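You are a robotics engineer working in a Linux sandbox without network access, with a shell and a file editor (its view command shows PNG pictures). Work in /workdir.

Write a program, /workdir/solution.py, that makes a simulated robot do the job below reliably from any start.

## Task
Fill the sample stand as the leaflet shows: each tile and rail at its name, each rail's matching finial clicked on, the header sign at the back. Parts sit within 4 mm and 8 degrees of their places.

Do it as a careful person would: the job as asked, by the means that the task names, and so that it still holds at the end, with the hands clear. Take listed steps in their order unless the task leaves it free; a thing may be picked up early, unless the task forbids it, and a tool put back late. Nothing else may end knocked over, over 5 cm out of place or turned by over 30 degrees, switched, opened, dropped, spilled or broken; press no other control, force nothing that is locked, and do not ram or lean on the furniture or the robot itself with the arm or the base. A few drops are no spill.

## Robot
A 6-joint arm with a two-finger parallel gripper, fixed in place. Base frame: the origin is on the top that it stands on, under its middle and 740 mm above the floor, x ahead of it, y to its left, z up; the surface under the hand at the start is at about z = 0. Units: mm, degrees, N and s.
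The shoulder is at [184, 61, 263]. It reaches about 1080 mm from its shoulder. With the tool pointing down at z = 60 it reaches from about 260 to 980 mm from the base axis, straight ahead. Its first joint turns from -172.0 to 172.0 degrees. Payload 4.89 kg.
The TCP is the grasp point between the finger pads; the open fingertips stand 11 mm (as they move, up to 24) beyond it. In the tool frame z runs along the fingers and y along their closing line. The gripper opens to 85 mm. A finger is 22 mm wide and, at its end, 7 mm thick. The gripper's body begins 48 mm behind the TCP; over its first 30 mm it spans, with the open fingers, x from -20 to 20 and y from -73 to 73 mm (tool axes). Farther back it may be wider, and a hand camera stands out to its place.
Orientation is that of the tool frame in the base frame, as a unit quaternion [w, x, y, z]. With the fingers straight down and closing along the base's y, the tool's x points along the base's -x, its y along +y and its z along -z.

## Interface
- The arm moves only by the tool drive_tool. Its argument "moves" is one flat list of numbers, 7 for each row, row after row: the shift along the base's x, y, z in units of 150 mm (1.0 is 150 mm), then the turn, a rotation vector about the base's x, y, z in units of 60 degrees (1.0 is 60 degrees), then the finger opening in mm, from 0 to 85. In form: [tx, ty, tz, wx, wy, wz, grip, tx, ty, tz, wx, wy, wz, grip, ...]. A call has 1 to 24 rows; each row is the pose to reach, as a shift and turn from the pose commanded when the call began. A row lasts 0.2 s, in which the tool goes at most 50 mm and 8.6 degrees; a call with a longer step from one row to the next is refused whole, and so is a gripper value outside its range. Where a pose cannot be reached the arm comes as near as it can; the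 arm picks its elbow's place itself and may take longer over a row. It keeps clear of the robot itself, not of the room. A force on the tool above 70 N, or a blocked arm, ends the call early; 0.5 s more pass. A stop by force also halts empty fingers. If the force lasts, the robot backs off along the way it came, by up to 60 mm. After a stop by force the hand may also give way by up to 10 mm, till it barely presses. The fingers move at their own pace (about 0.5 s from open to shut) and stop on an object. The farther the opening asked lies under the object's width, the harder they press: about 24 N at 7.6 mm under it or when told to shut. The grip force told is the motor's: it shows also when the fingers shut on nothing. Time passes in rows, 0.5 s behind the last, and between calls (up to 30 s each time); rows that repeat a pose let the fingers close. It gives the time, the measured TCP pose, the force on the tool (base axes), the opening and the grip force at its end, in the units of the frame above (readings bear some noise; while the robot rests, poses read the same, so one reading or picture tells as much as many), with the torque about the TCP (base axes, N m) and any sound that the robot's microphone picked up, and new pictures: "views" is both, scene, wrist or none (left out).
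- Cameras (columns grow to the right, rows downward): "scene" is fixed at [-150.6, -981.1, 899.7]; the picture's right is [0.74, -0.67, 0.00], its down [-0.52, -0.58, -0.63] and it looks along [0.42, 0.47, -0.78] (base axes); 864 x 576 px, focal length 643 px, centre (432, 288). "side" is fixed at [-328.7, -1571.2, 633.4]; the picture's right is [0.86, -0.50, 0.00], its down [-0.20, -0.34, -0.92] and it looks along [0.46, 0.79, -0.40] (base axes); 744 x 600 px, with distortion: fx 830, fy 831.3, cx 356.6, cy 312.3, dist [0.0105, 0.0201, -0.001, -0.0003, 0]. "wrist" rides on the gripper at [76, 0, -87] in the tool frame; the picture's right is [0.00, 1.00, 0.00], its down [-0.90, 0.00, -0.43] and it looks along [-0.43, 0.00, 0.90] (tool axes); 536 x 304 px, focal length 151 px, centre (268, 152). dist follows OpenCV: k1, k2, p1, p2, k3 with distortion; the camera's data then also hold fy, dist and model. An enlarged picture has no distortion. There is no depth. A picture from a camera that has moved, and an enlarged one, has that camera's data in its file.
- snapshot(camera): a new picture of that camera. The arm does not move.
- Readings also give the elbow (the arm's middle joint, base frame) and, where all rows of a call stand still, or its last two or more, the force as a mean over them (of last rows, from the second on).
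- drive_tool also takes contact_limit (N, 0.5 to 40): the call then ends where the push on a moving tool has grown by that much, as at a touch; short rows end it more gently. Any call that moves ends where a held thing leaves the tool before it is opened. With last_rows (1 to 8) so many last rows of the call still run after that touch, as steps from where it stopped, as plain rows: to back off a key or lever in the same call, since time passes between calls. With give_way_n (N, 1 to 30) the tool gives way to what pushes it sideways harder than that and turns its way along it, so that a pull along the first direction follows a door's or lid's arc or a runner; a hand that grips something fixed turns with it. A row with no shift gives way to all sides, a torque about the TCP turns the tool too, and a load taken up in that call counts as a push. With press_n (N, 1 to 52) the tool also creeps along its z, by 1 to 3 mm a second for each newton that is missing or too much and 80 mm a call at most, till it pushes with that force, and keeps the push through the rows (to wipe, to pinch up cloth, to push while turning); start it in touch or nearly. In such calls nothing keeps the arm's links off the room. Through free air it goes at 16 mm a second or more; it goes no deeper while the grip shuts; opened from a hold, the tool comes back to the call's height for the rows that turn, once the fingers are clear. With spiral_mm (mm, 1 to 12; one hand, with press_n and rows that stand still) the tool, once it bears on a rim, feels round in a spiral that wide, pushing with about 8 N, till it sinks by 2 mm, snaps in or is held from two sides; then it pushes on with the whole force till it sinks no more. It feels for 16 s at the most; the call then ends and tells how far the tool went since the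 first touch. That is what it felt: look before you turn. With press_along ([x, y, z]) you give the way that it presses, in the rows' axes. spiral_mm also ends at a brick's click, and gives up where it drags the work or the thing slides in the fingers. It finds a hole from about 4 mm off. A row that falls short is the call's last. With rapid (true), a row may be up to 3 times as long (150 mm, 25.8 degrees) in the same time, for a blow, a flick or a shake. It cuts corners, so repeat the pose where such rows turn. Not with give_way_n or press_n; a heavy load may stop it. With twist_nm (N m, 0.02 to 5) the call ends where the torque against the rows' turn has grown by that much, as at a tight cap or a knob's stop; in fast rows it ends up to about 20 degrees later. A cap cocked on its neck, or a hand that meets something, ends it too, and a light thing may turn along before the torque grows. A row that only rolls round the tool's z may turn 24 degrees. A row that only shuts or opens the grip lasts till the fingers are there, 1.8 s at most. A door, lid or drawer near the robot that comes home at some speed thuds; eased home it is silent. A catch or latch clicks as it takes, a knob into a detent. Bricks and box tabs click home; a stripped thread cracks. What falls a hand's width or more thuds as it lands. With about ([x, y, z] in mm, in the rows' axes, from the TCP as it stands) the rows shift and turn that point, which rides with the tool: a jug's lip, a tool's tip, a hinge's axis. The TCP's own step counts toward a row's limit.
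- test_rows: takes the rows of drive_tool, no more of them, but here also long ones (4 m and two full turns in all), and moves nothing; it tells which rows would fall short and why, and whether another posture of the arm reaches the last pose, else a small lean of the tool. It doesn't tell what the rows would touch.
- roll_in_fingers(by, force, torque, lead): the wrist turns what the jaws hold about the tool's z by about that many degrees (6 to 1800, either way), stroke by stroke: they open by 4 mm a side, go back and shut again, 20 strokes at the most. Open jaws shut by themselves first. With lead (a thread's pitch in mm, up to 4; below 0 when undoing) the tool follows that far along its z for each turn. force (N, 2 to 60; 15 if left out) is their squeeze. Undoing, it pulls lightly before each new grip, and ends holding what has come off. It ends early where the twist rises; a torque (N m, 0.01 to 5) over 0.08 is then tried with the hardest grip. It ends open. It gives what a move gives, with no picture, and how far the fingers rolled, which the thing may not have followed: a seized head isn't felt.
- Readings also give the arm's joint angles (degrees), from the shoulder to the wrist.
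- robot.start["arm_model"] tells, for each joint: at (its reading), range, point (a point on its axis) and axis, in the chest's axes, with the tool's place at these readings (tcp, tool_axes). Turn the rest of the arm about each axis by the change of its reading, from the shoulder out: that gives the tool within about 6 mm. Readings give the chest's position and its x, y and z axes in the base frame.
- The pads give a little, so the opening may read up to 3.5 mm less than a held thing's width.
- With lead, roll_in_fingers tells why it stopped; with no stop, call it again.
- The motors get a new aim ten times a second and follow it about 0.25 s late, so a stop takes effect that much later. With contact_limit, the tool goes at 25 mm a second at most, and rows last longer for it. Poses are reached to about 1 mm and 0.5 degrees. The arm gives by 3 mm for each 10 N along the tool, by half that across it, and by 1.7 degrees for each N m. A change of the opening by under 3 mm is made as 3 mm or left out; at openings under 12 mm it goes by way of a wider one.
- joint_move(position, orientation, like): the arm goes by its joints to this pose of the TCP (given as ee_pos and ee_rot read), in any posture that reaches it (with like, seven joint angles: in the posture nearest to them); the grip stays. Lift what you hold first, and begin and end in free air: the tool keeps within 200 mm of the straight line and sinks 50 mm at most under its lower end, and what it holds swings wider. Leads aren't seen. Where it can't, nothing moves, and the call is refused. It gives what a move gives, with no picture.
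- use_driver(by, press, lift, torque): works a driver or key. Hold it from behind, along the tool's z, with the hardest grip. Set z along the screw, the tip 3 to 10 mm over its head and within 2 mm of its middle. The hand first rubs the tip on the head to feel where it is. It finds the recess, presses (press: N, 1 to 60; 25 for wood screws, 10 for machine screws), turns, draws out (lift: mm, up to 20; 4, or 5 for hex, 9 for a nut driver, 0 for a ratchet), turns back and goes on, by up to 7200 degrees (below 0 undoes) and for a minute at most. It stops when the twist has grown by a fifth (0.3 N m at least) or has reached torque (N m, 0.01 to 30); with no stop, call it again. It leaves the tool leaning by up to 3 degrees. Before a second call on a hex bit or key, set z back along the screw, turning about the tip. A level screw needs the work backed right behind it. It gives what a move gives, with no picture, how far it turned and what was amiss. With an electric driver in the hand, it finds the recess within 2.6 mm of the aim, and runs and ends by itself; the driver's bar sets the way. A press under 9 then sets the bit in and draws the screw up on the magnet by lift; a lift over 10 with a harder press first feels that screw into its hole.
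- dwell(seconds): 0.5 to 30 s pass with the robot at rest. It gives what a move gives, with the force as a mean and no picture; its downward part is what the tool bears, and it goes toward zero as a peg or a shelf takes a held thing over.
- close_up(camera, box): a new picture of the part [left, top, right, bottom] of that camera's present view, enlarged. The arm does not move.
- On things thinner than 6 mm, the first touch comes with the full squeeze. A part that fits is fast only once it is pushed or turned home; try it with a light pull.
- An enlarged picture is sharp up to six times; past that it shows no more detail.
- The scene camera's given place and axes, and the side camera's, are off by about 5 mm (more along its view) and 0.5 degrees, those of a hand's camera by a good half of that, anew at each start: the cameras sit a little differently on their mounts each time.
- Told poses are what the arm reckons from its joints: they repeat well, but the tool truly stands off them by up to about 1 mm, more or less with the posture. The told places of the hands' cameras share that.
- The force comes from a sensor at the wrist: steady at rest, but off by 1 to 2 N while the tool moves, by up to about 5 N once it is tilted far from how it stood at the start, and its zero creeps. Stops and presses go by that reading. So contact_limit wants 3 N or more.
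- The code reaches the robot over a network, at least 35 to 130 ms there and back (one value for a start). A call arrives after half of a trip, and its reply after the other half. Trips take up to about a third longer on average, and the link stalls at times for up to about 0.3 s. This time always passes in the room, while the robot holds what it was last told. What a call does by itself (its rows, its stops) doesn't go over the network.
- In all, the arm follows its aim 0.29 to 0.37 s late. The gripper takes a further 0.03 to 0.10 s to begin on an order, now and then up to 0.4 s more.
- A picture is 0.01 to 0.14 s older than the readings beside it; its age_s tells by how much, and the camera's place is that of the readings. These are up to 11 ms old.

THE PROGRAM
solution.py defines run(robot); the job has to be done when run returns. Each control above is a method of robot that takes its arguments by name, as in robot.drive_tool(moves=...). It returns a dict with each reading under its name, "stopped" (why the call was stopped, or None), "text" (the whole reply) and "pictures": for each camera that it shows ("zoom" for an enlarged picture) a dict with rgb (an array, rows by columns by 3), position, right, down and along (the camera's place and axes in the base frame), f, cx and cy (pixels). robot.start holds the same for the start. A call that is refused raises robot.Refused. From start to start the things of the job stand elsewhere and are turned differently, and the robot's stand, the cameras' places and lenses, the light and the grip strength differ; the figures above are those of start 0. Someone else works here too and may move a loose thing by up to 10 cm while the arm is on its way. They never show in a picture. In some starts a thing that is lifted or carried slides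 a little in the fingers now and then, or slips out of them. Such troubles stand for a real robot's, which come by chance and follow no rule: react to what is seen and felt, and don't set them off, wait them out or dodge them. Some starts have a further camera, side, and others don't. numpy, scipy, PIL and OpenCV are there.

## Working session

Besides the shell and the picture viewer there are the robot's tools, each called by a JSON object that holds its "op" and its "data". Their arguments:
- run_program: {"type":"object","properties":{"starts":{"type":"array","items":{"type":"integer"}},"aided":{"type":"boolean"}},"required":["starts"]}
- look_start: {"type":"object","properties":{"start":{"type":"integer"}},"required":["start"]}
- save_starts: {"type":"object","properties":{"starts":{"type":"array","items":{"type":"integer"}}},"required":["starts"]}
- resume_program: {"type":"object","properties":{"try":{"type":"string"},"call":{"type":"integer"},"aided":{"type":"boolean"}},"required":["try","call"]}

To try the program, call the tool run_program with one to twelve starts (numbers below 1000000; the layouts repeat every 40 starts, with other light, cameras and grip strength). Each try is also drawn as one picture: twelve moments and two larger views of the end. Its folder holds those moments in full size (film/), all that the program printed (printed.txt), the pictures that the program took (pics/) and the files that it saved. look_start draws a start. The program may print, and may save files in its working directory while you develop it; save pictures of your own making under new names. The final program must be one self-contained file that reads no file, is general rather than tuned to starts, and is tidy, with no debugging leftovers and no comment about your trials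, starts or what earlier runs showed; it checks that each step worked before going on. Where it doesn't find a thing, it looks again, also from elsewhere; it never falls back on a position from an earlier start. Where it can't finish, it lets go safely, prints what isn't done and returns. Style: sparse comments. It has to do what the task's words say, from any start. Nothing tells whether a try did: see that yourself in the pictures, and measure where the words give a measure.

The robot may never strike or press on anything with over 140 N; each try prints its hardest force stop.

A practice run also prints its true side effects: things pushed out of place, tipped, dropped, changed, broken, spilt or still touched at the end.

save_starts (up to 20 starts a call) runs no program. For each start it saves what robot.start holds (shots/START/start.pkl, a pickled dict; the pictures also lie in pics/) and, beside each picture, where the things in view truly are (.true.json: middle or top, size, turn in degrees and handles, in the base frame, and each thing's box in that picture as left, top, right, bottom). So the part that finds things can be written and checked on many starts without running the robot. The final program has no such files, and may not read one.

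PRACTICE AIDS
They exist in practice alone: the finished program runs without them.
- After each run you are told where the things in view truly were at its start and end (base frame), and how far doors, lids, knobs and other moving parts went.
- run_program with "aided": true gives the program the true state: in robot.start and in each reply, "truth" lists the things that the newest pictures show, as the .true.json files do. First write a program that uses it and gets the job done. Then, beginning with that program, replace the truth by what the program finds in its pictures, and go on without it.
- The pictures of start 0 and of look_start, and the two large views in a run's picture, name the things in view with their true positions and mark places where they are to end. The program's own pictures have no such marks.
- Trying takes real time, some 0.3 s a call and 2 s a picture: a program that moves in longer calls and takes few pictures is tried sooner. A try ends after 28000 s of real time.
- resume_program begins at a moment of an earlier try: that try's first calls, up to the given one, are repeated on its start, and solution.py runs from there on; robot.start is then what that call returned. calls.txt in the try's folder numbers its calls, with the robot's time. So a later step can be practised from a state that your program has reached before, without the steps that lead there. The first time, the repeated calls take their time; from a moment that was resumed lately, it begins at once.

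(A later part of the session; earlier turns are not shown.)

```bash
cd /workdir; cat src/d_bench.py
```

```text
# ---------------------------------------------------------------- finding things

def cheapest(options, refine):
    """Goes through (cost, value) options, the cheapest first. refine(value) gives (more cost, new value) or None."""
    queue = [(cost, index, False, value) for index, (cost, value) in enumerate(options) if cost < np.inf]
    heapq.heapify(queue)
    while queue:
        cost, index, refined, value = heapq.heappop(queue)
        if refined:
            yield cost, value
        elif better := refine(value):
            heapq.heappush(queue, (cost + better[0], index, True, better[1]))


def square(centre, half):
    return centre + grid([-half, half], [-half, half], [0])


def ring(centre, radius, heading, count):
    turns = sorted(wrap(np.arange(count) * 360 / count), key=abs)
    return [apply(flat(*centre[:2], heading + turn), (radius, 0, 0)) for turn in turns]


def stock(name, shape, board, berths):
    parts = [Thing(name, shape, frame(berth), board) for berth in berths]
    for part, berth in zip(parts, berths):
        part.berth = board, berth
    return parts


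def told_apart(parts, palette, white):
    """The parts, named after their colours and in the palette's order. One that was not seen gets the colour left."""
    wanted = tones(list(palette.values())) + white
    costs = np.array([np.zeros(len(parts)) if part.tone is None else norm(wanted - part.tone) ** 2 for part in parts])
    parts = [parts[index] for index in linear_sum_assignment(costs.T)[1]]
    for part, name, tone in zip(parts, palette, wanted):
        part.name, part.tone = f'{name} {part.name}', tone if part.tone is None else part.tone
    return parts


class Bench:
    """What stands where, how to find it, and how to get about between it."""

    def __init__(self, robot):
        self.arm = Arm(robot)
        self.things, self.parts = [Thing('robot', ROBOT, np.eye(4))], []
        self.stand = Thing('stand', STAND)
        self.tile_board, self.rail_board = Thing('tile board', TILE_BOARD), Thing('rail board', RAIL_BOARD)
        self.floor = 250  # how high the things may be that have not been found
        self.white, self.scene_doubt, self.earlier = np.zeros(3), 10, []

    @property
    def ahead(self):
        """The heading of someone who faces the stand."""
        return yaw_of(self.stand.pose) + 90

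    def swept(self, poses, opening, loaded):
        points, load = hand_skin(round(opening)), self.arm.load
        if load and loaded:
            points = np.vstack([points, apply(load.local, load.shape.hull)])
        return np.vstack([apply(pose, points) for pose in poses])

    def room(self, poses, opening, without=None):
        """The clearance of the wrist, the hand and its load at these poses."""
        others = [thing for thing in self.things if thing not in (without, self.arm.load)]
        wrists = np.vstack([wrist_of(pose) for pose in poses])
        return min(gaps(self.swept(poses, opening, without is None), others).min(),
                   gaps(wrists, [thing for thing in others if thing.shape is not ROBOT], 90).min() - 62)

    def way_up(self, pose, height, opening):
        """A clear path from the pose up to the height, if need be after a step back or aside; None if there is none."""
        out, least = unit((pose[:3, 3] - SHOULDER) * [1, 1, 0]), min(self.room([pose], opening), 8) - 2
        for step in (0 * UP, -50 * pose[:3, 2], 50 * out, 35 * (UP - out), 80 * (UP - out)):
            path = [pose, frame(step) @ pose, at_least(frame(step) @ pose, height)]
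            if (min(map(leeway, path[1:])) > min(leeway(pose) - 1, 0) and self.room(path[2:], opening) > 18
                    and self.room(subdivide(path, 20, 12), opening) > least):
                return path
        return None

    def way_to(self, goal, opening, then=()):
        """The lowest clear path to the goal that the arm can follow, and go on from; None if there is none."""
        arm, narrow = self.arm, min(opening, self.arm.opening)
        if self.room([goal], opening) < 1 or not arm.reaches(goal, *then):
            return None
        for height in (0, *range(110, 270, 18), 300, 350) if arm.load else (0, 110, 140, 170, 200, 240, 290, 350):
            if (up := self.way_up(arm.aim, height, narrow)) and (down := self.way_up(goal, height, narrow)):
                for bow in (0, 60, -60) if arm.load else (0,):
                    across = route(up[-1], down[-1], bow)
                    poses, path = across[:1] + subdivide(across, 25, 12), up[1:2] + across + down[1::-1]
                    poses += [raised(pose, -8) for pose in poses if arm.load]  # a load may slide in the fingers
                    if (self.swept(poses, narrow, True)[:, 2].min() > self.floor and self.room(poses, narrow) > 18
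                            and not arm.shortfalls(path)):
                        return path
        return None

    def follow(self, path, opening=None):
        """Move along the path. Empty fingers narrow to the opening at its start, or widen at its end."""
        arm = self.arm
        opening = arm.grip if opening is None or arm.load else opening
        arm.grip = min(arm.grip, opening)
        if not arm.move(path, step=28 if arm.load else 42):
            raise Trouble(f'the arm stopped on its way: {arm.stopped}')
        if opening > arm.grip:
            arm.set_grip(opening)

    def overlook(self, point, distance, heading, slope=15, unlike=()):
        """Bring the hand camera to look down on the point, about along the heading and slope degrees off plumb.

        It keeps away from where the views in unlike were taken.
        """
        options = []
        for turn, lean, tilt, further in itertools.product(
                range(-180, 180, 20), (0, -15, -30, 15, 30), (0, 15, 30), (0, 60, 130)):
            pose = hand((0, 0, 0), heading + turn, lean)
            sight = (pose @ frame(turn=(0, -tilt, 0)))[:3, 2]
            pose[:3, 3] = point - (distance + further) * sight - (pose @ self.arm.lens)[:3, 3]
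            cost = abs(turn) / 2 + further / 3 + 1.2 * abs(tilt - 15) + 1.5 * abs(lean + tilt - slope)
            cost += sum(5 * max(0, 35 - angle(sight, point - view.eye)) for view in unlike)
            if pose[2, 3] > self.floor + 20:
                options.append((strain(pose) + cost, pose))

        def hidden(pose):
            eye = (pose @ self.arm.lens)[:3, 3]
            points = np.array([point + 45 * unit(eye - point)])
            return 150 * any(shaded(apply(inv(thing.pose), points), apply(inv(thing.pose), eye), thing.shape.solids)[0]
                             for thing in self.things if thing is not self.arm.load), pose

        opening = self.arm.opening if self.arm.load else 85
        for _, goal in itertools.islice(cheapest(options, hidden), 80):
            if path := self.way_to(goal, opening):
                return self.follow(path, opening)
        raise Trouble('no clear way leads there')

    def confirm(self, block, views, centre, radius):
        """Whether the views show the block near the centre; if so it joins the things, with the parts in it."""
        load = [part for part in self.parts if part.holder is block]
        others = [thing for thing in self.things if thing not in load + [block]]
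        taken = [thing for thing in others if isinstance(thing.shape, Block) and thing.shape is not LEAFLET]

        def trials(pose, view, hiding):
            for turn in (0, 180) if block.shape in (TILE_BOARD, RAIL_BOARD) else (0,):
                block.pose = pose @ flat(0, 0, turn)
                fit(block, [view], [8, 8, 1, .3, .3, 3], hiding, jumps=2)
                fit(block, [view], [2, 2, 1, .3, .3, 1], hiding)
                shown = coverage(block, view, hiding)
                yield shown + sum(support(part, [view], hiding) for part in load) / 10, shown, view.mount.name, block.pose

        guesses = itertools.product(spot(block.shape, views, centre, radius, 4, taken), views)
        ranked = [max(trials(pose, view, taken + load), key=first) for pose, view in guesses]
        for _, _, camera, block.pose in sorted(ranked, key=first, reverse=True)[:4]:
            view = self.arm.look(block.corners, camera, 35)
            _, shown, _, pose = max(trials(block.pose, view, others + load), key=first)
            if shown > .62:
                block.pose = flat(*pose[:2, 3], yaw_of(pose))
                self.things = others + [block] + load
                return True
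        return False

    def locate(self, blocks, places, radius):
        """Search for the blocks from above each place in turn. Gives those that were not found."""
        for centre, heading in places:
            with contextlib.suppress(Trouble):
                self.overlook(centre, 430, heading)
            views = [self.arm.look(square(centre, radius + 150), camera) for camera in self.arm.cameras]
            blocks = [block for block in blocks if not self.confirm(block, views, centre, radius)]
            if not blocks:
                break
        return blocks

    def relocate(self, block):
        pose = block.pose
        if self.locate([block], [(pose[:3, 3], self.ahead + turn) for turn in (0, 180, 90, 270)], 180):
            block.pose = pose
            raise Trouble(f'the {block.name} is not to be found')

    def review(self, block, turn=0, slope=15):
        """A close picture of the stand or a board, to which its pose is fitted. If it has moved, it is searched for."""
        for again in (0, 180, 45):
            self.overlook(apply(block.pose, (0, 0, 40)), 280, yaw_of(block.pose) + 90 + turn + again, slope)
            view = self.arm.look(np.vstack([block.corners, block.corners + 60 * UP]))
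            if fit(block, [view], [4, 4, .6, .15, .15, 1.5], self.things, jumps=2) > .6:
                return view
            self.relocate(block)
        raise Trouble(f'the {block.name} is not to be seen well')

    def find_stand(self):
        views = [self.arm.view(picture, name) for name, picture in self.arm.cameras.items()]
        guesses = [(pose[:3, 3], yaw_of(pose) + 90) for pose in spot(STAND, views, SHOULDER, 1000, 3, self.things)]
        sweep = [(apply(flat(*SHOULDER[:2], turn), (550, 0, 0)), turn) for turn in (0, -40, 40, -80, 80)]
        if self.locate([self.stand], guesses, 120) and self.locate([self.stand], sweep, 350):
            raise Trouble('the stand is not to be found')
        self.scene_view(self.stand, self.stand.corners)

    def scene_view(self, block, points):
        """The scene camera's view of the points, calibrated on the block, in a list; empty if that is not clear."""
        sure, pose = self.scene_doubt < 2, block.pose
        view = self.arm.look(points if sure else np.vstack([points, block.corners]), 'scene', 30 if sure else 60)
        spread = self.scene_doubt * np.array([1, 1, 1, .06, .06, .06])
        clear = fit(block, [view], spread, self.things, jumps=1 if sure else 3) > (.6 if sure else .8)
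        if clear:
            view.mount.pose, self.scene_doubt = inv(view.told) @ pose @ inv(block.pose) @ view.pose, 1
        block.pose = pose
        return [view] * int(clear)

    def calibrate(self):
        """Look at the stand from all sides, and fit both cameras' mounts to it."""
        stand, views = self.stand, []
        for turn, distance in ((0, 300), (90, 240), (-90, 240), (180, 300)):
            self.overlook(apply(stand.pose, (0, 0, 45)), distance, self.ahead + turn)
            views.append(self.arm.look(stand.corners))
            if fit(stand, views[-1:], [4, 4, 3, .5, .5, 1], self.things, jumps=2) < .55:
                return False
        stand.pose = flat(*stand.pose[:2, 3], yaw_of(stand.pose))
        views[0].mount.pose = np.eye(4)
        fit(stand, views, [3, 3, .7, .12, .12, 1], self.things, mount_spread=[3, 3, 3, .35, .35, .35], jumps=2)
        if min(support(stand, [view], self.things) for view in views) < .72:
            return False
        self.remember(views)
        self.scene_doubt = 4
        self.scene_view(stand, stand.corners)
        paper = apply(stand.pose, STAND.patches[(STAND.patches[:, 3:] == PAPER).all(1), :3])
        seen = np.vstack([tones(view.sample(view.project(paper)))[view.sees(paper)] for view in views])
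        self.white = np.median(seen[seen[:, 0] >= np.median(seen[:, 0])], 0) - tones(PAPER)
        return True

    def take_stock(self, board):
        """Measure the places and the colours of the parts in the board's berths."""
        parts = [part for part in self.parts if part.holder is board]
        for turn in (0, 30, 180, -45):
            views = [self.review(board, turn, 30)]
            self.remember(views)
            for part in parts:
                part.local = frame(part.berth[1])
                if fit(part, views, [.7, .7, .3, .7, .7, .3], self.things) > .45 and part.tone is None:
                    part.tone = colour(part, views, self.things)
            if all(part.tone is not None for part in parts):
                return
            self.relocate(board)
        if sum(part.tone is None for part in parts) > 1:
            raise Trouble(f'the {board.name} does not hold its parts')

    def remember(self, views):
        things = [Thing(thing.name, thing.shape, thing.pose) for thing in self.things]
        self.earlier += [(view, things) for view in views]

    def survey(self):
        """Find the stand, the boards and the leaflet, and list the parts in the order of the leaflet's steps."""
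        boards = [self.tile_board, self.rail_board]
        sign, tiles, rails = (stock(*kind) for kind in (
            ('sign', SIGN, self.tile_board, [SIGN_BERTH]), ('tile', TILE, self.tile_board, TILE_BERTHS),
            ('rail', RAIL, self.rail_board, RAIL_BERTHS)))
        self.parts = sign + tiles + rails
        self.find_stand()
        centre = self.stand.pose[:3, 3]
        places = [(centre, self.ahead + turn) for turn in (0, 180)]
        places += [(place, self.ahead + 180) for place in ring(centre, 250, self.ahead - 90, 4)]
        for block in self.locate(boards + [Thing('leaflet', LEAFLET)], places, 520):
            if block in boards:
                raise Trouble(f'the {block.name} is not to be found')
        self.floor = 105
        for _ in range(4):
            if self.calibrate():
                break
            self.relocate(self.stand)
        else:
            raise Trouble('the cameras do not agree on the stand')
        for board in boards:
            self.take_stock(board)
        sign, tiles, rails = (told_apart(parts, palette, self.white) for parts, palette in (
            (sign, {'header': SLATE}), (tiles, ENAMELS), (rails, METALS)))
        self.parts = sign + tiles + rails
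        for part, seat in zip(self.parts, [SIGN_SEAT] + TILE_SEATS + RAIL_SEATS):
            part.seat = self.stand, seat
        for rail, (metal, rgb) in zip(rails, METALS.items()):
            finial = Thing(f'{metal} finial', FINIAL)
            finial.tone, finial.seat = tones(rgb) + self.white, (rail, FINIAL_SEAT)
            self.parts.append(finial)
        self.floor = 45

    def identify(self, trial, views):
        """Which loose part of the trial's shape, if any, comes nearest to the colour that the views show there."""
        tone = colour(trial, views, [thing for thing in self.things if norm(thing.middle - trial.middle) > 15])
        loose = [part for part in self.parts if part.shape is trial.shape and part.holder is None]
        return min(loose, key=lambda part: off_colour(tone, part.tone), default=None)

    def go_round(self, points, distance):
        """Pictures of the points from three sides."""
        views = []
        for turn in (0, 120, -120):
            self.overlook(points.mean(0), distance, self.ahead + turn, 30, views)
            views.append(self.arm.look(points))
        return views

    def afloat(self, shape, pose, others):
        return gaps(apply(pose, shape.hull), others).min()

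    def scan(self, part, centre, half):
        """Look round the centre, and give poses at which the part may lie, the likeliest first.

        Loose finials that are seen on the way join the things.
        """
        shape, holders = part.shape, [thing for thing in self.things if thing.shape in HOLDERS]
        top = relief(centre[None], holders, 13)[0] + shape.height * UP
        views = self.go_round(np.vstack([square(centre, .7 * half + shape.width / 3), square(top, 30)]), 200 + half)
        loose = [other for other in self.things if other.shape is FINIAL and other.holder is None]
        found, placed = [], []
        for merit, pose in ball_guesses(views, centre, half, [thing for thing in self.things if thing not in loose]):
            likely = self.identify(Thing('trial', FINIAL, pose), views)
            if likely is part and merit > .7:
                found.append(pose)
            elif merit > 1 and likely and likely not in placed:
                self.place(likely, pose)
                placed.append(likely)
        if shape is not FINIAL:
            sockets = [holder.pose @ frame(place) for other in self.parts if other.shape is shape
                       for holder, place in (other.seat, other.berth)]
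            search = Search(part, views, self.things, self.earlier)
            found = [pose for merit, pose in search.guesses(centre - [half, half, 0], centre + [half, half, 150], 24000, sockets)
                     if merit > .35 and self.afloat(shape, pose, self.things) < 12]
        return found

    def examine(self, part):
        """Look closely at a loose part from three sides, fit its pose, and tell how clearly it is there."""
        shape, middle, others = part.shape, part.middle, [thing for thing in self.things if thing is not part]
        size = max(shape.width, shape.height)
        views = self.go_round(middle + grid(*[[-.3 * size - 12, .3 * size + 12]] * 3), 145 + .7 * size)
        search, ranked = Search(part, views, others, self.earlier), []
        poses = [part.pose] + [pose for _, pose in search.guesses(middle - 20, middle + 20, 9600)[:5]]
        for pose, turn in itertools.product(poses, (0,) if shape is FINIAL else (0, 180)):
            part.pose = pose @ frame(shape.middle, (0, turn, 0)) @ frame(-shape.middle)
            fit(part, views, [1.5, 1.5, 1.5, 2, 2, 2], others, jumps=2)
            shown, afloat = hits(part, views, others), self.afloat(shape, part.pose, others)
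            ranked.append((shown.sum() - .8 * (~shown).sum() - 6 * np.clip(afloat - 1.5, 0, 6), afloat, part.pose))
        _, afloat, part.pose = max(ranked, key=first)
        shown = support(part, views, others)
        return (shown + search.merit(part.pose)) * (shown > .48 and afloat < 8 and self.identify(part, views) is part)

    def place(self, part, pose, holder=None):
        part.holder, part.local = holder, pose
        self.things = [thing for thing in self.things if thing is not part] + [part]
        self.floor = 45 if all(other in self.things or other.shape is FINIAL for other in self.parts) else 160

    def lose(self, part):
        if part in self.things:
            part.attach(None)
            self.things.remove(part)
        self.floor = 160

    def sightings(self, part, centre):
        """Examine each pose at which the part may lie, from the centre outward; no pose comes after each wide look."""
        if part in self.things:
            with contextlib.suppress(Trouble):
                yield self.examine(part), part.pose
        places = [(centre, 110)] * (part.local is not None) + [(centre, 240)]
        places += [(place, 240) for place in ring(centre, 330, self.ahead + 180, 6) + [centre]
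                   if 150 < norm((place - SHOULDER)[:2]) < 1000]
        tried = []
        for place, half in places:
            with contextlib.suppress(Trouble):
                self.lose(part)
                most = len(tried) + 3
                for pose in self.scan(part, place, half):
                    middle = apply(pose, part.shape.middle)
                    if len(tried) < most and all(norm(middle - other) > 20 for other in tried):
                        tried.append(middle)
                        self.place(part, pose)
                        yield self.examine(part), part.pose
            if half > 200:
                yield 0, None

    def find(self, part):
        """Search for a loose part; a faint sighting counts only where a wide look shows no better one."""
        centre = (self.rail_board if part.local is None else part).middle if part.last_seen is None else part.last_seen
        clear, faint = (1.45, 1.3) if part.shape is FINIAL else (1.2, .85)
        best = (faint, None)
        for merit, pose in self.sightings(part, centre * [1, 1, 0]):
            if merit > clear:
                part.last_seen = part.middle
                return True
            if pose is None and best[1] is not None:
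                self.place(part, best[1])
                return True
            if pose is not None and all(norm(part.middle - place) > 20 for place in part.missed):
                best = max(best, (merit, pose), key=first)
        self.lose(part)
        part.local = frame(centre)
        return False
```

```bash
cd /workdir; cat src/c_arm.py; cat dev/hooks.py; cat dev/tr.sh; ls runs/017_start79 | head -30
```

```text
# ---------------------------------------------------------------- arm

def camera_pose(picture):
    pose = frame(picture['position'])
    axes = np.array([picture['right'], picture['down'], picture['along']]).T
    pose[:3, :3] = Rotation.from_matrix(axes).as_matrix()
    return pose


def lean_of(tool):
    return swing(-UP, tool[:3, 2])


def wrist_of(tool):
    """The middles of the wrist's three joints, from the tool inward."""
    last = tool[:3, 3] - 242 * tool[:3, 2]
    x, y, _ = last - SHOULDER
    turn = np.arctan2(y, x) - np.arcsin(134 / max(np.hypot(x, y), 134))
    side = np.array([-np.sin(turn), np.cos(turn), 0])
    middle = last - 100 * unit(np.cross(tool[:3, 2], side))
    return np.array([last, middle, middle - 134 * side])


def roll_of(tool):
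    """What the last joint reads at this pose."""
    last, middle, _ = wrist_of(tool)
    x, y, _ = (last - middle) @ tool[:3, :3]
    return np.degrees(np.arctan2(y, -x))


def leeway(tool):
    """How far the wrist stays within the arm's reach."""
    wrist = wrist_of(tool)[2] - SHOULDER
    return min(norm(wrist[:2]) - 120, 814 - norm(wrist))


def strain(tool):
    """A cost for poses that lean, wind the wrist far or lie at the borders of the reach; infinite beyond them."""
    lean, roll, spare = norm(lean_of(tool)), abs(roll_of(tool)), min(leeway(tool), leeway(backed(tool, 40)) + 5)
    return np.inf if lean > 62 or roll > 165 or spare < 5 else lean + roll / 15 + .6 * max(0, 45 - spare)


def route(start, goal, bow=0):
    """Poses from start to goal that lead round the robot and keep within the wrist's range; bow mm aside midway."""
    ends = np.array([[*pose[:3, 3], *lean_of(pose), roll_of(pose)] for pose in (start, goal)])
    nearest = min(330, *norm(ends[:, :2] - SHOULDER[:2]))
    path, steps = [], np.linspace(*ends, 9)
    steps[:, :3] += bow * np.sin(np.linspace(0, np.pi, 9))[:, None] * unit(np.cross(UP, ends[1, :3] - ends[0, :3]))
    for x, y, z, *lean, roll in steps:
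        out = [x, y] - SHOULDER[:2]
        pose = frame((*SHOULDER[:2] + unit(out) * max(norm(out), nearest), z), lean) @ hand((0, 0, 0), 0)
        path.append(pose @ flat(0, 0, roll - roll_of(pose)))
    return path


class Arm:
    """The robot's controls. pose is the measured tool pose and aim the commanded one, which rows count from."""

    def __init__(self, robot):
        self.robot, self.load, self.snaps, self.beyond = robot, None, 0, []
        self.read(robot.start)
        self.aim, self.moves, self.grip = self.pose.copy(), 1, min(self.opening, 85.)
        self.cameras = {name: robot.start['pictures'][name] for name in ('wrist', 'scene')}
        self.mounts = {name: Thing(name, None, np.eye(4)) for name in self.cameras}
        self.lens = inv(self.pose) @ camera_pose(self.cameras['wrist'])

    def read(self, reply):
        self.pose = frame(reply['ee_pos'], Rotation.from_quat(np.roll(reply['ee_rot'], -1)).as_rotvec(degrees=True))
        self.opening, self.stopped = reply['opening'], reply.get('stopped')
        self.force = np.array(reply.get('mean force', reply['force']), float)
        self.snaps += any(word in str(reply.get('heard')) for word in ('snap', 'click'))

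    def rows(self, poses):
        rows, last = [], np.zeros(3)
        for pose in poses:
            turn = turn_of(pose @ inv(self.aim))
            last = min(turn, turn - 360 * unit(turn), key=lambda option: norm(option - last))
            rows += [*(pose - self.aim)[:3, 3] / 150, *last / 60, self.grip]
        return [float(value) for value in rows]

    def shortfalls(self, path):
        """Which of the path's poses the arm would fall short of."""
        try:
            text = str(self.robot.test_rows(moves=self.rows(path))['text'])
        except self.robot.Refused:
            return list(range(len(path)))
        rows = re.search(r'would fall short: row ([\d, ]+)', text)
        return [int(row) - 1 for row in re.findall(r'\d+', rows[1])] if rows else []

    def reaches(self, *poses):
        """Whether the arm can take up these poses. Wrist places that it could not reach are not asked again."""
        wrist = wrist_of(poses[-1])[0]
        if any(norm(wrist - place) < 15 for place in self.beyond):
            return False
        path = route(*(at_least(pose, 200) for pose in (self.aim, poses[0])))
        if max(self.shortfalls(path + list(poses)), default=0) < len(path):
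            return True
        self.beyond.append(wrist)
        return False

    def drive(self, poses, **options):
        self.read(self.robot.drive_tool(moves=self.rows(poses), **options))
        self.aim, self.beyond = poses[-1], []
        if self.stopped or 'press_n' in options:
            self.aim, self.moves = self.pose.copy(), 0
        if self.load and (self.opening < 1.5 or 'left the tool' in str(self.stopped)):
            self.let_go(None)
            raise Trouble('it slipped out of the fingers')
        return not self.stopped

    def move(self, path, step=35., touch=None):
        """Follow the path, with touch only as far as a push of so many N. False if the arm stopped on the way."""
        poses = subdivide([self.aim] + path, step if touch is None else min(step, 4.5), 6.5 if touch is None else 2)
        poses += poses[-1:]
        options = {} if touch is None else {'contact_limit': touch}
        if not all(self.drive(piece, **options) for piece in np.array_split(np.array(poses), -(-len(poses) // 24))):
            return False
        if norm(self.force) < 4:
            self.moves = min(self.moves + 1, 6)
            self.aim = blend(self.aim, self.pose, 1 / self.moves)
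        return True

    def feel(self, down):
        """From a touch on a rim, feel round for the opening and sink into it."""
        self.drive([self.aim] * 2, press_n=8, spiral_mm=3, press_along=[float(value) for value in down])

    def set_grip(self, opening):
        self.grip = float(np.clip(opening, 0, 85))
        self.drive([self.aim] * 2)

    def let_go(self, holder):
        self.load.attach(holder)
        self.load.last_seen, self.load = self.load.middle, None

    def view(self, picture, camera):
        told = camera_pose(picture)
        if camera == 'wrist':
            told[:3, 3] = self.pose[:3, 3] + told[:3, :3] @ self.lens[:3, :3].T @ self.lens[:3, 3]
            self.pose[:3, :3] = told[:3, :3] @ self.lens[:3, :3].T
        return View(picture, told, self.mounts[camera], self.pose.copy(), self.opening)

    def look(self, points, camera='wrist', margin=8):
        """A new picture, enlarged as far as it still shows the points and margin mm around them."""
        whole = self.cameras[camera]
        told = self.pose @ self.lens if camera == 'wrist' else camera_pose(whole)
        local = apply(inv(told @ self.mounts[camera].pose), np.reshape(points, (-1, 3)))
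        depth = np.maximum(local[:, 2:], 20)
        size, centre = np.array(whole['rgb'].shape[1::-1]), np.array([whole['cx'], whole['cy']])
        low = np.clip((centre + whole['f'] * (local[:, :2] - margin) / depth).min(0), 0, size)
        high = np.clip((centre + whole['f'] * (local[:, :2] + margin) / depth).max(0), 0, size)
        half = size / 2 * np.clip(((high - low) / size).max(), 1 / 6, .99)
        middle = np.clip((low + high) / 2, half, size - half)
        reply = self.robot.close_up(camera=camera, box=[float(v) for v in (*middle - half, *middle + half)])
        return self.view(reply['pictures']['zoom'], camera)


# ======== development hooks
import pickle, time, traceback, sys
np.set_printoptions(precision=2, suppress=True, linewidth=170)
LOG, T0 = [], time.time()
STATE = {}
def _desc(p): return f'{p[:3,3]} yaw {yaw_of(p):.1f} up {np.degrees(np.arcsin(np.clip(p[:2,2],-1,1)))} {p[2,2]:.2f}'
def say(*a): print(f"[{STATE.get('clock',0):.0f}]", *a)
def _shape(s): return [k for k, x in globals().items() if x is s][0]
def _truth(name):
    words = name.split()
    for t in STATE.get('truth') or []:
        if all(w in t['name'] for w in words): return f"TRUE {t['centre']} yaw {t['yaw']} tilt {t['tilt']}"
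_fit = fit
def fit(thing, views, spread, others=(), axes=None, mount_spread=None, jumps=1):
    before, mb = thing.pose, views[0].mount.pose
    s = _fit(thing, views, spread, others, axes, mount_spread, jumps)
    caller = sys._getframe(1).f_code.co_name
    if not (caller == 'examine') and not (caller == 'trials') and caller not in ('ball_guesses', 'guesses'):
        d = inv(before) @ thing.pose
        m = f' mount {views[0].mount.pose[:3,3]} {turn_of(views[0].mount.pose)}' if mount_spread is not None else ''
        say(f' fit {caller} {thing.name} v{[v.index for v in views]} {s:.2f} d{d[:3,3]} {turn_of(d)}{m}')
        for v in views:
            LOG[v.index]['fits'].append((thing.name, _shape(thing.shape), thing.pose, v.mount.pose))
    return s
_view = Arm.view
def view(self, picture, camera):
    v = _view(self, picture, camera); v.index = len(LOG)
    job = STATE.get('job')
    LOG.append(dict(picture={k: picture[k] for k in ('f', 'cx', 'cy')}, jpg=cv2.imencode('.png', np.asarray(picture['rgb']))[1], told=v.told, mount=v.mount.pose, tool=v.tool, opening=v.opening, camera=camera, fits=[], who=sys._getframe(2).f_code.co_name,
        things=[(t.name, _shape(t.shape), t.pose) for t in job.things] if job else [], clock=STATE.get('clock'), truth=STATE.get('truth')))
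    return v
Arm.view = view
_read = Arm.read
def read(self, reply):
    _read(self, reply); STATE['clock'] = reply.get('clock', 0); STATE['text'] = ' | '.join(l for l in reply.get('text','').splitlines() if l.split(':')[0] not in ('clock','ee_pos','ee_rot','force','moment','opening','finger_force','joint angles','elbow','chest position','chest axes'))[:400]; STATE['truth'] = reply.get('truth') or STATE.get('truth'); STATE['q'] = reply.get('joint angles')
    if self.stopped: say('  stop:', self.stopped[:60], self.pose[:3, 3], 'F', self.force, 'o', self.opening)
    if reply.get('heard'): say('  HEARD', reply['heard'], 'F', self.force)
Arm.read = read
def _wrap(cls, name, show=None):
    f = getattr(cls, name)
    def g(self, *a, **k):
        r = f(self, *a, **k)
        if show: show(self, r, *a, **k)
        return r
    setattr(cls, name, g)
_wrap(Bench, 'confirm', lambda s, r, b, *a: say('located', b.name, r, _desc(b.pose)))
_wrap(Arm, 'feel', lambda s, r, d: say('FEEL', s.pose[:3, 3], s.force, STATE['text'][STATE['text'].find('the tool went'):][:70]))
_wrap(Bench, 'calibrate', lambda s, r: say('calibrated', r, _desc(s.stand.pose), 'white', s.white))
def _survey(s, r):
    say('named', [f'{p.name} {p.local[:2, 3].round()} {p.tone - s.white}' for p in s.parts[:10]])
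    if PEEK:
        s.overlook(s.parts[0].middle, 200, s.ahead + 180, 45); s.arm.look(s.parts[0].corners)
_wrap(Bench, 'survey', _survey)
PEEK = False
DROPS = []
#SETTINGS
_approach = Job.approach
def approach(self, part, sockets):
    rnd = STATE.setdefault('rnd', np.random.default_rng(int(abs(self.stand.pose[0, 3]) * 1e4)))
    if 'drops' not in STATE:
        STATE['drops'] = []
        for kind in DROPS:
            names = [p.name for p in self.parts if kind in p.name]
            STATE['drops'].append(names[rnd.integers(len(names))])
    if part.name in STATE['drops']:
        STATE['drops'].remove(part.name)
        follow = self.follow
        def cut(path, opening=None):
            self.follow = follow
            poses = subdivide([self.arm.aim] + path, 20, 6)
            follow(poses[:1 + rnd.integers(len(poses))])
            say('FORCED DROP', part.name, part.middle)
            load, self.arm.load = self.arm.load, None
            self.arm.set_grip(self.arm.opening + 8); self.arm.drive([self.arm.aim] * 3)
            self.arm.load = load
            self.arm.let_go(None)
            raise Trouble('it slipped out of the fingers (forced)')
        self.follow = cut
    return _approach(self, part, sockets)
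Job.approach = approach
def _scan(s, r, part, centre, half):
    LOG[-1]['earlier'] = [(v.index, [(t.name, _shape(t.shape), t.pose) for t in th]) for v, th in s.earlier]
    LOG[-1]['scan'] = (part.name, _shape(part.shape), part.tone, centre, half)
    say('scan', part.name, len(LOG) - 1, centre, half, _truth(part.name), *[f'\n     {m:.2f} {apply(p, part.shape.middle)} {p[:3,2]}' for m, p in STATE['guesses'][:5]], '\n     kept', len(r))
_wrap(Bench, 'scan', _scan)
_wrap(Search, 'guesses', lambda s, r, *a: STATE.update(guesses=r))
_wrap(Search, 'merit', lambda s, r, *a: STATE.update(merit=round(r, 2)))
_wrap(Job, 'sink', lambda s, r, p, k: say('sunk to', round(height_over(k, p), 1)))
_wrap(Job, 'sink_by_corner', lambda s, r, p, k, a: say('sunk to', _desc(inv(k.pose) @ p.pose)))
_ball = ball_guesses
def ball_guesses(*a):
    STATE['guesses'] = _ball(*a); return STATE['guesses']
_wrap(Bench, 'go_round', lambda s, r, *a: STATE.update(views=r))
def _exam(s, r, p):
    for e in LOG[-3:]:
        e['fits'].append((p.name, _shape(p.shape), p.pose, e['mount']))
    LOG[-1]['earlier'] = [(v.index, [(t.name, _shape(t.shape), t.pose) for t in th]) for v, th in s.earlier]
    LOG[-1]['scan'] = (p.name, _shape(p.shape), p.tone, p.middle, 20)
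    say('examine', p.name, round(r, 2), len(LOG) - 1, 'merit', STATE.pop('merit', None), 'sup', round(support(p, STATE['views'], s.things), 2), p.middle, p.pose[:3, 2], _truth(p.name))
_wrap(Bench, 'examine', _exam)
def _plan(s, r, p):
    tool = p.pose @ inv(r[1][0])
    say('plan', p.name, 'to', r[0][0].holder.name if r[0] else 'table', 'width', r[1][1:], 'tcp in part', inv(r[1][0])[:3, 3], inv(r[1][0])[:3, 2], 'lean', lean_of(tool), 'roll', round(roll_of(tool)), 'room', round(s.room([tool], r[1][1], p), 1))
_wrap(Job, 'plan', _plan)
_wrap(Job, 'fetch', lambda s, r, p, *a: say('fetched', p.name, 'o', s.arm.opening))
_wrap(Job, 'sight', lambda s, r, p, k, v: say('sight', p.name, r, 'over seat', _desc(inv(k.pose) @ p.pose), 'lean', lean_of(s.arm.aim), 'roll', round(roll_of(s.arm.aim))))
_wrap(Job, 'sits', lambda s, r, p, k, v: say('sits', p.name, k.holder.name, r, _desc(inv(k.pose) @ p.pose) if r else '', _truth(p.name)))
_wrap(Job, 'lay_down', lambda s, r, p: say('laid down', p.name, p.middle, p.pose[:3, 2]))
_init = Job.__init__
def init(self, robot):
    _init(self, robot); STATE['job'] = self
Job.__init__ = init
_run = run
def run(robot):
    import io, contextlib
    out = io.StringIO()
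    with contextlib.redirect_stdout(out):
        try:
            _run(robot)
        except Exception:
            print(traceback.format_exc())
        say('END real', round(time.time() - T0), 'cpu', round(time.process_time()))
    open('trace.txt', 'w').write(out.getvalue())
    pickle.dump(LOG, open('log.pkl', 'wb'))
    print('\n'.join(l[:160] for l in out.getvalue().splitlines() if not l.startswith(('[', '     ')) or 'END' in l))
#!/bin/bash
# dev/tr.sh RUN:START FROM TO [width]  -- trace without fits between two clock times
d=/workdir/runs/$(printf %03d ${1%:*})_start${1#*:}
awk -v a=$2 -v b=$3 '/^\[[0-9]+\]/{t=substr($1,2)+0} t>=a&&t<=b' $d/trace.txt | grep -v "^\[[0-9]*\]  fit" | grep -v "^     " | sed 's/stopped in row//; s/the force on the tool changed by as much a*/touch/; s/  */ /g' | cut -c1-${4:-170}
calls.txt
film
film.png
log.pkl
pics
printed.txt
solution.py
trace.txt
```

```bash
cd /workdir; cat runs/017_start79/printed.txt | head -60; wc runs/017_start79/trace.txt
```

```text
yellow tile: it slipped out of the fingers (forced)
cream tile: it slipped out of the fingers (forced)
nickel rail: it slipped out of the fingers (forced)
brass finial: it slipped out of the fingers (forced)
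nickel rail: there is no way to take it
nickel rail: there is no way to take it
nickel rail: there is no way to take it
nickel rail: there is no way to take it
nickel rail: it is not to be found
copper rail: there is no way to take it
copper rail: it is not to be found
nickel rail: there is no way to take it
nickel rail: there is no way to take it
nickel rail: there is no way to take it
nickel rail: there is no way to take it
nickel rail: there is no way to take it
copper rail: it is not to be found
nickel finial: it is not to be found
Not in place: copper rail, nickel finial, copper finial
[6964] END real 5682 cpu 3328
  936 12502 71460 runs/017_start79/trace.txt
```

```bash
cd /workdir; grep -n "no way\|not to be\|slipped" runs/017_start79/trace.txt | head -30; grep -n "stop:" runs/017_start79/trace.txt | awk '{print}' | grep -v "changed by as much" | head; dev/tr.sh 17:79 900 2300 200 | head -120
```

```text
51:yellow tile: it slipped out of the fingers (forced)
101:cream tile: it slipped out of the fingers (forced)
135:nickel rail: it slipped out of the fingers (forced)
254:brass finial: it slipped out of the fingers (forced)
340:nickel rail: there is no way to take it
363:nickel rail: there is no way to take it
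386:nickel rail: there is no way to take it
409:nickel rail: there is no way to take it
483:nickel rail: it is not to be found
530:copper rail: there is no way to take it
601:copper rail: it is not to be found
638:nickel rail: there is no way to take it
689:nickel rail: there is no way to take it
710:nickel rail: there is no way to take it
763:nickel rail: there is no way to take it
773:nickel rail: there is no way to take it
845:copper rail: it is not to be found
911:nickel finial: it is not to be found
475:[2978]   stop: stopped in row 19: the force on the tool passed its limit at [636.6 -46.3 217.8] F [-0.1  0.7  0.8] o 85.2
[903] examine brass finial 1.94 127 merit 1.14 sup 0.8 [ 131.99 -944.73 18.67] [-0. 0. 1.] TRUE [132.0, -945.0, 16.0] yaw -32.0 tilt 0
[903] plan brass finial to brass rail width (27.0, 41.0) tcp in part [-3.06 -1.77 31.68] [ 0.22 0.13 -0.97] lean [-14.97 -2.23 0. ] roll -12 room 6.1
[922] fetched brass finial o 26.4
[928] sight brass finial True over seat [ 0.43 0.21 36.49] yaw 0.2 up [0.65 0.3 ] 1.00 lean [-14.6 -0.04 0. ] roll 5
[932] stop: 12: touch [ 246.4 -592.4 122.9] F [-0.3 0.2 0.2] o 26.4
[932] sunk to 1.3
[935] HEARD snap F [-0.1 1. 19.4]
[938] sits brass finial brass rail True [ 0.24 -0.34 0. ] yaw 0.0 up [-0.18 0.25] 1.00 TRUE [246.0, -595.0, 106.0] yaw -41.0 tilt 0
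[954] sits brass finial brass rail True [-0.46 0.18 0. ] yaw -0.0 up [0.81 0.22] 1.00 TRUE [246.0, -595.0, 106.0] yaw -41.0 tilt 0
[954] sits copper finial copper rail False TRUE [300.0, -594.0, 106.0] yaw -118.0 tilt 0
[958] sits copper finial copper rail False TRUE [300.0, -594.0, 106.0] yaw -118.0 tilt 0
[958] sits nickel finial nickel rail False TRUE [354.0, -595.0, 106.0] yaw -135.0 tilt 0
[963] sits nickel finial nickel rail False TRUE [354.0, -595.0, 106.0] yaw -135.0 tilt 0
[963] sits copper rail stand False TRUE [300.0, -594.0, 55.0] yaw -90.0 tilt 0
[967] sits copper rail stand False TRUE [300.0, -594.0, 55.0] yaw -90.0 tilt 0
[967] sits nickel rail stand False TRUE [354.0, -595.0, 55.0] yaw -84.0 tilt 0
[972] sits nickel rail stand False TRUE [354.0, -595.0, 55.0] yaw -84.0 tilt 0
[976] sits nickel rail rail board False TRUE [354.0, -595.0, 55.0] yaw -84.0 tilt 0
[976] sits blue tile stand True [0.26 0.26 0. ] yaw -0.1 up [0.85 0.24] 1.00 TRUE [249.0, -355.0, 46.0] yaw -90.0 tilt 0
[976] sits red tile stand True [0.15 0.17 0. ] yaw 0.1 up [-0.39 0.01] 1.00 TRUE [249.0, -425.0, 46.0] yaw -90.0 tilt 0
[976] sits cream tile stand True [0.09 0.03 0. ] yaw 0.0 up [-0. 0.34] 1.00 TRUE [249.0, -495.0, 46.0] yaw -90.0 tilt 0
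[976] sits green tile stand True [0.26 0.11 0. ] yaw -0.2 up [0.67 0.52] 1.00 TRUE [304.0, -355.0, 70.0] yaw -90.0 tilt 0
[976] sits black tile stand True [-0.07 0.07 0.01] yaw -0.0 up [1.22 0.17] 1.00 TRUE [304.0, -425.0, 70.0] yaw -89.0 tilt 0
[976] sits yellow tile stand True [-0.14 0.11 0. ] yaw 0.1 up [0.37 0.41] 1.00 TRUE [304.0, -495.0, 70.0] yaw -90.0 tilt 0
[976] sits header sign stand True [-0.03 0.19 0. ] yaw -0.4 up [0.03 0.49] 1.00 TRUE [360.0, -425.0, 112.0] yaw -90.0 tilt 0
[1000] scan nickel rail 141 [ 353.63 -594.75 0. ] 110 TRUE [354.0, -595.0, 55.0] yaw -84.0 tilt 0 
[1047] examine nickel rail 0.79 144 merit 0.26 sup 0.54 [ 400.92 -713.07 14.44] [-0. -1. 0.01] TRUE [354.0, -595.0, 55.0] yaw -84.0 tilt 0
[1091] examine nickel rail 0.0 147 merit 0.23 sup 0.43 [ 300.08 -594.35 73.99] [ 0.06 0.08 -0.99] TRUE [354.0, -595.0, 55.0] yaw -84.0 tilt 0
[1131] examine nickel rail 0.0 150 merit 0.14 sup 0.44 [ 351.96 -594.83 73.92] [ 0.06 0.01 -1. ] TRUE [354.0, -595.0, 55.0] yaw -84.0 tilt 0
[1170] scan nickel rail 153 [ 353.63 -594.75 0. ] 240 TRUE [354.0, -595.0, 55.0] yaw -84.0 tilt 0 
[1215] examine nickel rail 0.86 156 merit 0.24 sup 0.63 [ 400.07 -723.65 12.36] [-0. -1. 0.] TRUE [354.0, -595.0, 55.0] yaw -84.0 tilt 0
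[1255] examine nickel rail 0.9 159 merit 0.29 sup 0.61 [ 399.63 -819.95 10.21] [ 0. 1. -0.] TRUE [354.0, -595.0, 55.0] yaw -84.0 tilt 0
nickel rail: there is no way to take it
[1292] sits nickel rail rail board False TRUE [354.0, -595.0, 55.0] yaw -84.0 tilt 0
[1315] scan nickel rail 163 [ 353.63 -594.75 0. ] 110 TRUE [354.0, -595.0, 55.0] yaw -84.0 tilt 0 
[1358] examine nickel rail 0.0 166 merit 0.3 sup 0.46 [ 375.06 -689.87 9.77] [-1. -0. 0.07] TRUE [354.0, -595.0, 55.0] yaw -84.0 tilt 0
[1399] examine nickel rail 0.0 169 merit 0.3 sup 0.47 [ 299.63 -594.67 77.97] [ 0. 0.01 -1. ] TRUE [354.0, -595.0, 55.0] yaw -84.0 tilt 0
[1443] examine nickel rail 0.0 172 merit 0.15 sup 0.43 [ 352.52 -595.24 74.07] [ 0.05 0.02 -1. ] TRUE [354.0, -595.0, 55.0] yaw -84.0 tilt 0
[1485] scan nickel rail 175 [ 353.63 -594.75 0. ] 240 TRUE [354.0, -595.0, 55.0] yaw -84.0 tilt 0 
[1527] examine nickel rail 0.9 178 merit 0.28 sup 0.62 [ 400.23 -715.27 12.31] [ 0. -1. -0.] TRUE [354.0, -595.0, 55.0] yaw -84.0 tilt 0
[1563] examine nickel rail 0.98 181 merit 0.22 sup 0.76 [ 400.19 -811.28 11.84] [-0. 1. 0.] TRUE [354.0, -595.0, 55.0] yaw -84.0 tilt 0
nickel rail: there is no way to take it
[1601] sits nickel rail rail board False TRUE [354.0, -595.0, 55.0] yaw -84.0 tilt 0
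[1624] scan nickel rail 185 [ 353.63 -594.75 0. ] 110 TRUE [354.0, -595.0, 55.0] yaw -84.0 tilt 0 
[1669] examine nickel rail 0.0 188 merit 0.24 sup 0.46 [ 299.14 -594.39 73.53] [ 0.07 0.01 -1. ] TRUE [354.0, -595.0, 55.0] yaw -84.0 tilt 0
[1709] examine nickel rail 0.0 191 merit 0.32 sup 0.44 [ 376.77 -689.22 12.95] [-1. -0. 0.] TRUE [354.0, -595.0, 55.0] yaw -84.0 tilt 0
[1745] examine nickel rail 0.0 194 merit 0.13 sup 0.41 [ 352.42 -595.14 73.89] [ 0.06 0.02 -1. ] TRUE [354.0, -595.0, 55.0] yaw -84.0 tilt 0
[1782] scan nickel rail 197 [ 353.63 -594.75 0. ] 240 TRUE [354.0, -595.0, 55.0] yaw -84.0 tilt 0 
[1828] examine nickel rail 0.87 200 merit 0.2 sup 0.67 [ 400.06 -805.77 12.6 ] [-0. 1. 0.] TRUE [354.0, -595.0, 55.0] yaw -84.0 tilt 0
[1861] examine nickel rail 0.83 203 merit 0.25 sup 0.57 [ 400.1 -723.55 12.21] [-0. -1. 0.01] TRUE [354.0, -595.0, 55.0] yaw -84.0 tilt 0
nickel rail: there is no way to take it
[1898] sits nickel rail rail board False TRUE [354.0, -595.0, 55.0] yaw -84.0 tilt 0
[1921] scan nickel rail 207 [ 353.63 -594.75 0. ] 110 TRUE [354.0, -595.0, 55.0] yaw -84.0 tilt 0 
[1961] examine nickel rail 0.0 210 merit 0.23 sup 0.41 [ 370.23 -690.03 10.5 ] [-1. 0. 0.09] TRUE [354.0, -595.0, 55.0] yaw -84.0 tilt 0
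[2000] examine nickel rail 0.0 213 merit 0.26 sup 0.4 [ 298.64 -594.1 77.01] [ 0.07 0.01 -1. ] TRUE [354.0, -595.0, 55.0] yaw -84.0 tilt 0
[2044] examine nickel rail 0.0 216 merit 0.15 sup 0.42 [ 352.47 -595.11 73.89] [ 0.06 0.02 -1. ] TRUE [354.0, -595.0, 55.0] yaw -84.0 tilt 0
[2086] scan nickel rail 219 [ 353.63 -594.75 0. ] 240 TRUE [354.0, -595.0, 55.0] yaw -84.0 tilt 0 
[2131] examine nickel rail 0.73 222 merit 0.22 sup 0.51 [ 400.07 -723.53 12.09] [ 0. -1. 0.] TRUE [354.0, -595.0, 55.0] yaw -84.0 tilt 0
[2170] examine nickel rail 0.93 225 merit 0.18 sup 0.75 [ 400.11 -809.95 12.49] [-0. 1. 0.] TRUE [354.0, -595.0, 55.0] yaw -84.0 tilt 0
nickel rail: there is no way to take it
[2208] sits nickel rail rail board False TRUE [354.0, -595.0, 55.0] yaw -84.0 tilt 0
[2230] scan nickel rail 229 [ 353.63 -594.75 0. ] 110 TRUE [354.0, -595.0, 55.0] yaw -84.0 tilt 0 
[2273] examine nickel rail 0.0 232 merit 0.16 sup 0.44 [ 352.35 -595.32 73.74] [ 0.06 0.02 -1. ] TRUE [354.0, -595.0, 55.0] yaw -84.0 tilt 0
```

```bash
cd /workdir; awk '/^\[[0-9]+\]/{t=substr($1,2)+0} t>=935&&t<=977' runs/017_start79/trace.txt | cut -c1-170; dev/tr.sh 17:79 2900 3050 200; cat dev/show.py; cat dev/lib.py
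```

```text
[935]   HEARD snap F [-0.1  1.  19.4]
[938]  fit sits brass finial v[131] 0.87 d[ 0.24 -0.34 -0.16] [-0.25 -0.18 -0.  ]
[938] sits brass finial brass rail True [ 0.24 -0.34  0.  ] yaw 0.0 up [-0.18  0.25] 1.00 TRUE [246.0, -595.0, 106.0] yaw -41.0 tilt 0
[948]  fit review stand v[132] 0.87 d[-0.33 -0.18  0.54] [0.03 0.05 0.02]
[954]  fit review stand v[133] 0.85 d[-0.07 -0.07  0.25] [ 0.   -0.   -0.12]
[954]  fit sits brass finial v[132, 133] 0.55 d[-0.46  0.18 -0.19] [-0.22  0.81  0.  ]
[954] sits brass finial brass rail True [-0.46  0.18  0.  ] yaw -0.0 up [0.81 0.22] 1.00 TRUE [246.0, -595.0, 106.0] yaw -41.0 tilt 0
[954]  fit sits copper finial v[132, 133] 0.44 d[-0.04 -0.2  -0.12] [ 0.06 -0.12 -0.  ]
[954] sits copper finial copper rail False  TRUE [300.0, -594.0, 106.0] yaw -118.0 tilt 0
[958]  fit review stand v[134] 0.82 d[ 0.04 -0.11  0.4 ] [ 0.   -0.05  0.07]
[958]  fit sits copper finial v[134] 0.44 d[-0.44  0.12 -1.05] [-0.    0.49  0.  ]
[958] sits copper finial copper rail False  TRUE [300.0, -594.0, 106.0] yaw -118.0 tilt 0
[958]  fit sits nickel finial v[132, 133] 0.46 d[ 0.24 -0.17 -0.17] [ 0.06  0.03 -0.  ]
[958] sits nickel finial nickel rail False  TRUE [354.0, -595.0, 106.0] yaw -135.0 tilt 0
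[963]  fit review stand v[135] 0.84 d[-0.17 -0.08  0.19] [ 0.   -0.07 -0.03]
[963]  fit sits nickel finial v[135] 0.40 d[-0.07  0.29 -0.91] [-0.22 -0.13 -0.  ]
[963] sits nickel finial nickel rail False  TRUE [354.0, -595.0, 106.0] yaw -135.0 tilt 0
[963]  fit sits copper rail v[132, 133] 0.44 d[-0.13 -0.05  1.07] [-0.49  0.13  0.  ]
[963] sits copper rail stand False  TRUE [300.0, -594.0, 55.0] yaw -90.0 tilt 0
[967]  fit review stand v[136] 0.80 d[ 0.1   0.07 -0.  ] [ 0.02 -0.03 -0.03]
[967]  fit sits copper rail v[136] 0.48 d[-0.06 -0.37  0.8 ] [-1.35 -0.15  0.  ]
[967] sits copper rail stand False  TRUE [300.0, -594.0, 55.0] yaw -90.0 tilt 0
[967]  fit sits nickel rail v[132, 133] 0.49 d[ 0.21  0.44 -0.48] [ 1.31 -0.35 -0.  ]
[967] sits nickel rail stand False  TRUE [354.0, -595.0, 55.0] yaw -84.0 tilt 0
[972]  fit review stand v[137] 0.76 d[-0.11 -0.22 -0.34] [-0.03 -0.02 -0.02]
[972]  fit sits nickel rail v[137] 0.36 d[-0.16  0.02  0.39] [0.13 0.7  0.  ]
[972] sits nickel rail stand False  TRUE [354.0, -595.0, 55.0] yaw -84.0 tilt 0
[976]  fit review rail board v[138] 0.87 d[ 0.08  0.04 -0.22] [ 0.01 -0.03 -0.02]
[976]  fit sits nickel rail v[138] 0.16 d[ 0.03  0.28 -0.73] [0.79 0.08 0.  ]
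[976] sits nickel rail rail board False  TRUE [354.0, -595.0, 55.0] yaw -84.0 tilt 0
[976]  fit sits blue tile v[132, 133] 0.79 d[ 0.26  0.26 -0.68] [-0.24  0.85 -0.09]
[976] sits blue tile stand True [0.26 0.26 0.  ] yaw -0.1 up [0.85 0.24] 1.00 TRUE [249.0, -355.0, 46.0] yaw -90.0 tilt 0
[976]  fit sits red tile v[132, 133] 0.79 d[ 0.15  0.17 -0.72] [-0.01 -0.39  0.09]
[976] sits red tile stand True [0.15 0.17 0.  ] yaw 0.1 up [-0.39  0.01] 1.00 TRUE [249.0, -425.0, 46.0] yaw -90.0 tilt 0
[976]  fit sits cream tile v[132, 133] 0.61 d[ 0.09  0.03 -0.21] [-0.34 -0.    0.02]
[976] sits cream tile stand True [0.09 0.03 0.  ] yaw 0.0 up [-0.    0.34] 1.00 TRUE [249.0, -495.0, 46.0] yaw -90.0 tilt 0
[976]  fit sits green tile v[132, 133] 0.79 d[ 0.26  0.11 -0.81] [-0.52  0.67 -0.2 ]
[976] sits green tile stand True [0.26 0.11 0.  ] yaw -0.2 up [0.67 0.52] 1.00 TRUE [304.0, -355.0, 70.0] yaw -90.0 tilt 0
[976]  fit sits black tile v[132, 133] 0.69 d[-0.07  0.07 -0.96] [-0.17  1.22 -0.03]
[976] sits black tile stand True [-0.07  0.07  0.01] yaw -0.0 up [1.22 0.17] 1.00 TRUE [304.0, -425.0, 70.0] yaw -89.0 tilt 0
[976]  fit sits yellow tile v[132, 133] 0.81 d[-0.14  0.11 -0.17] [-0.41  0.37  0.06]
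[976] sits yellow tile stand True [-0.14  0.11  0.  ] yaw 0.1 up [0.37 0.41] 1.00 TRUE [304.0, -495.0, 70.0] yaw -90.0 tilt 0
[976]  fit sits header sign v[132, 133] 0.86 d[-0.03  0.19 -3.39] [-0.49  0.03 -0.42]
[976] sits header sign stand True [-0.03  0.19  0.  ] yaw -0.4 up [0.03 0.49] 1.00 TRUE [360.0, -425.0, 112.0] yaw -90.0 tilt 0
[2904] examine nickel rail 0.0 283 merit 0.57 sup 0.3 [ 338.28 -1098.99 54.5 ] [-0.99 0.09 -0.09] TRUE [354.0, -595.0, 55.0] yaw -84.0 tilt 0
[2942] scan nickel rail 286 [ 518.42 -308.85 0. ] 240 TRUE [354.0, -595.0, 55.0] yaw -84.0 tilt 0 
[2978] stop: 19: the force on the tool passed its limit at [636.6 -46.3 217.8] F [-0.1 0.7 0.8] o 85.2
exec(open('/workdir/dev/lib.py').read())
L=load(sys.argv[1]); ims=[]; width=int(sys.argv[2])
for i in map(int,sys.argv[3:]):
    e=L[i]; v=getview(e); fits={n:Thing(n,globals()[s],p) for n,s,p,m in e['fits']}
    if e['fits']: v.mount.pose=e['fits'][-1][3]
    others=[fits.get(t.name,t) for t in getthings(e)]
    ims.append(overlay(v,fits.values(),min(width/v.size[0],width*.6/v.size[1]),others,f"{i} {e['who']}"))
mont(ims,cols=max(1,1700//width))
import sys,pickle,json,glob,time
exec(''.join(open(f).read() for f in sorted(glob.glob('/workdir/src/*.py'))))
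from PIL import Image
np.set_printoptions(precision=2,suppress=True,linewidth=160)
def overlay(view,things,scale=2,others=(),label=''):
    im=cv2.resize(np.clip(view.rgb,0,255).astype(np.uint8),None,fx=scale,fy=scale,interpolation=cv2.INTER_CUBIC)
    for t in things:
        tr=Trace(t.shape,t.pose,view,[o for o in others if o is not t and o.name!=t.name])
        if not len(tr.points): continue
        for p,h in zip(tr.pixels,tr.hits()):
            cv2.circle(im,tuple(int(v) for v in np.rint(((p+.5)*scale-.5)*16)),14,(0,255,0) if h else (255,0,0),-1,cv2.LINE_AA,4)
    cv2.putText(im,str(label),(5,18),0,.6,(255,255,0),2)
    return im
def mont(ims,name='/tmp/o.png',cols=2):
    H=max(i.shape[0] for i in ims);W=max(i.shape[1] for i in ims)
    M=np.zeros((H*((len(ims)+cols-1)//cols),W*cols,3),np.uint8)
    for k,i in enumerate(ims): M[(k//cols)*H:(k//cols)*H+i.shape[0],(k%cols)*W:(k%cols)*W+i.shape[1]]=i
    Image.fromarray(M).save(name)
def desc(p): return f'{p[:3,3]} yaw {yaw_of(p):.2f} up {np.degrees(p[:2,2])}'
def load(run):
    return pickle.load(open(folder(run)+'/log.pkl','rb'))
def folder(run):
    run=str(run)
    if ':' in run:
        a,b=run.split(':'); return f'/workdir/runs/{int(a):03d}_start{b}'
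    return glob.glob(f'/workdir/runs/{int(run):03d}_*')[0]
def getview(e):
    return View(dict(e['picture'],rgb=cv2.imdecode(e['jpg'],1)),e['told'],Thing(e['camera'],None,e['mount'].copy()),e['tool'],e['opening'])
def getthings(e): return [Thing(n,globals()[s],p) for n,s,p in e['things']]
```

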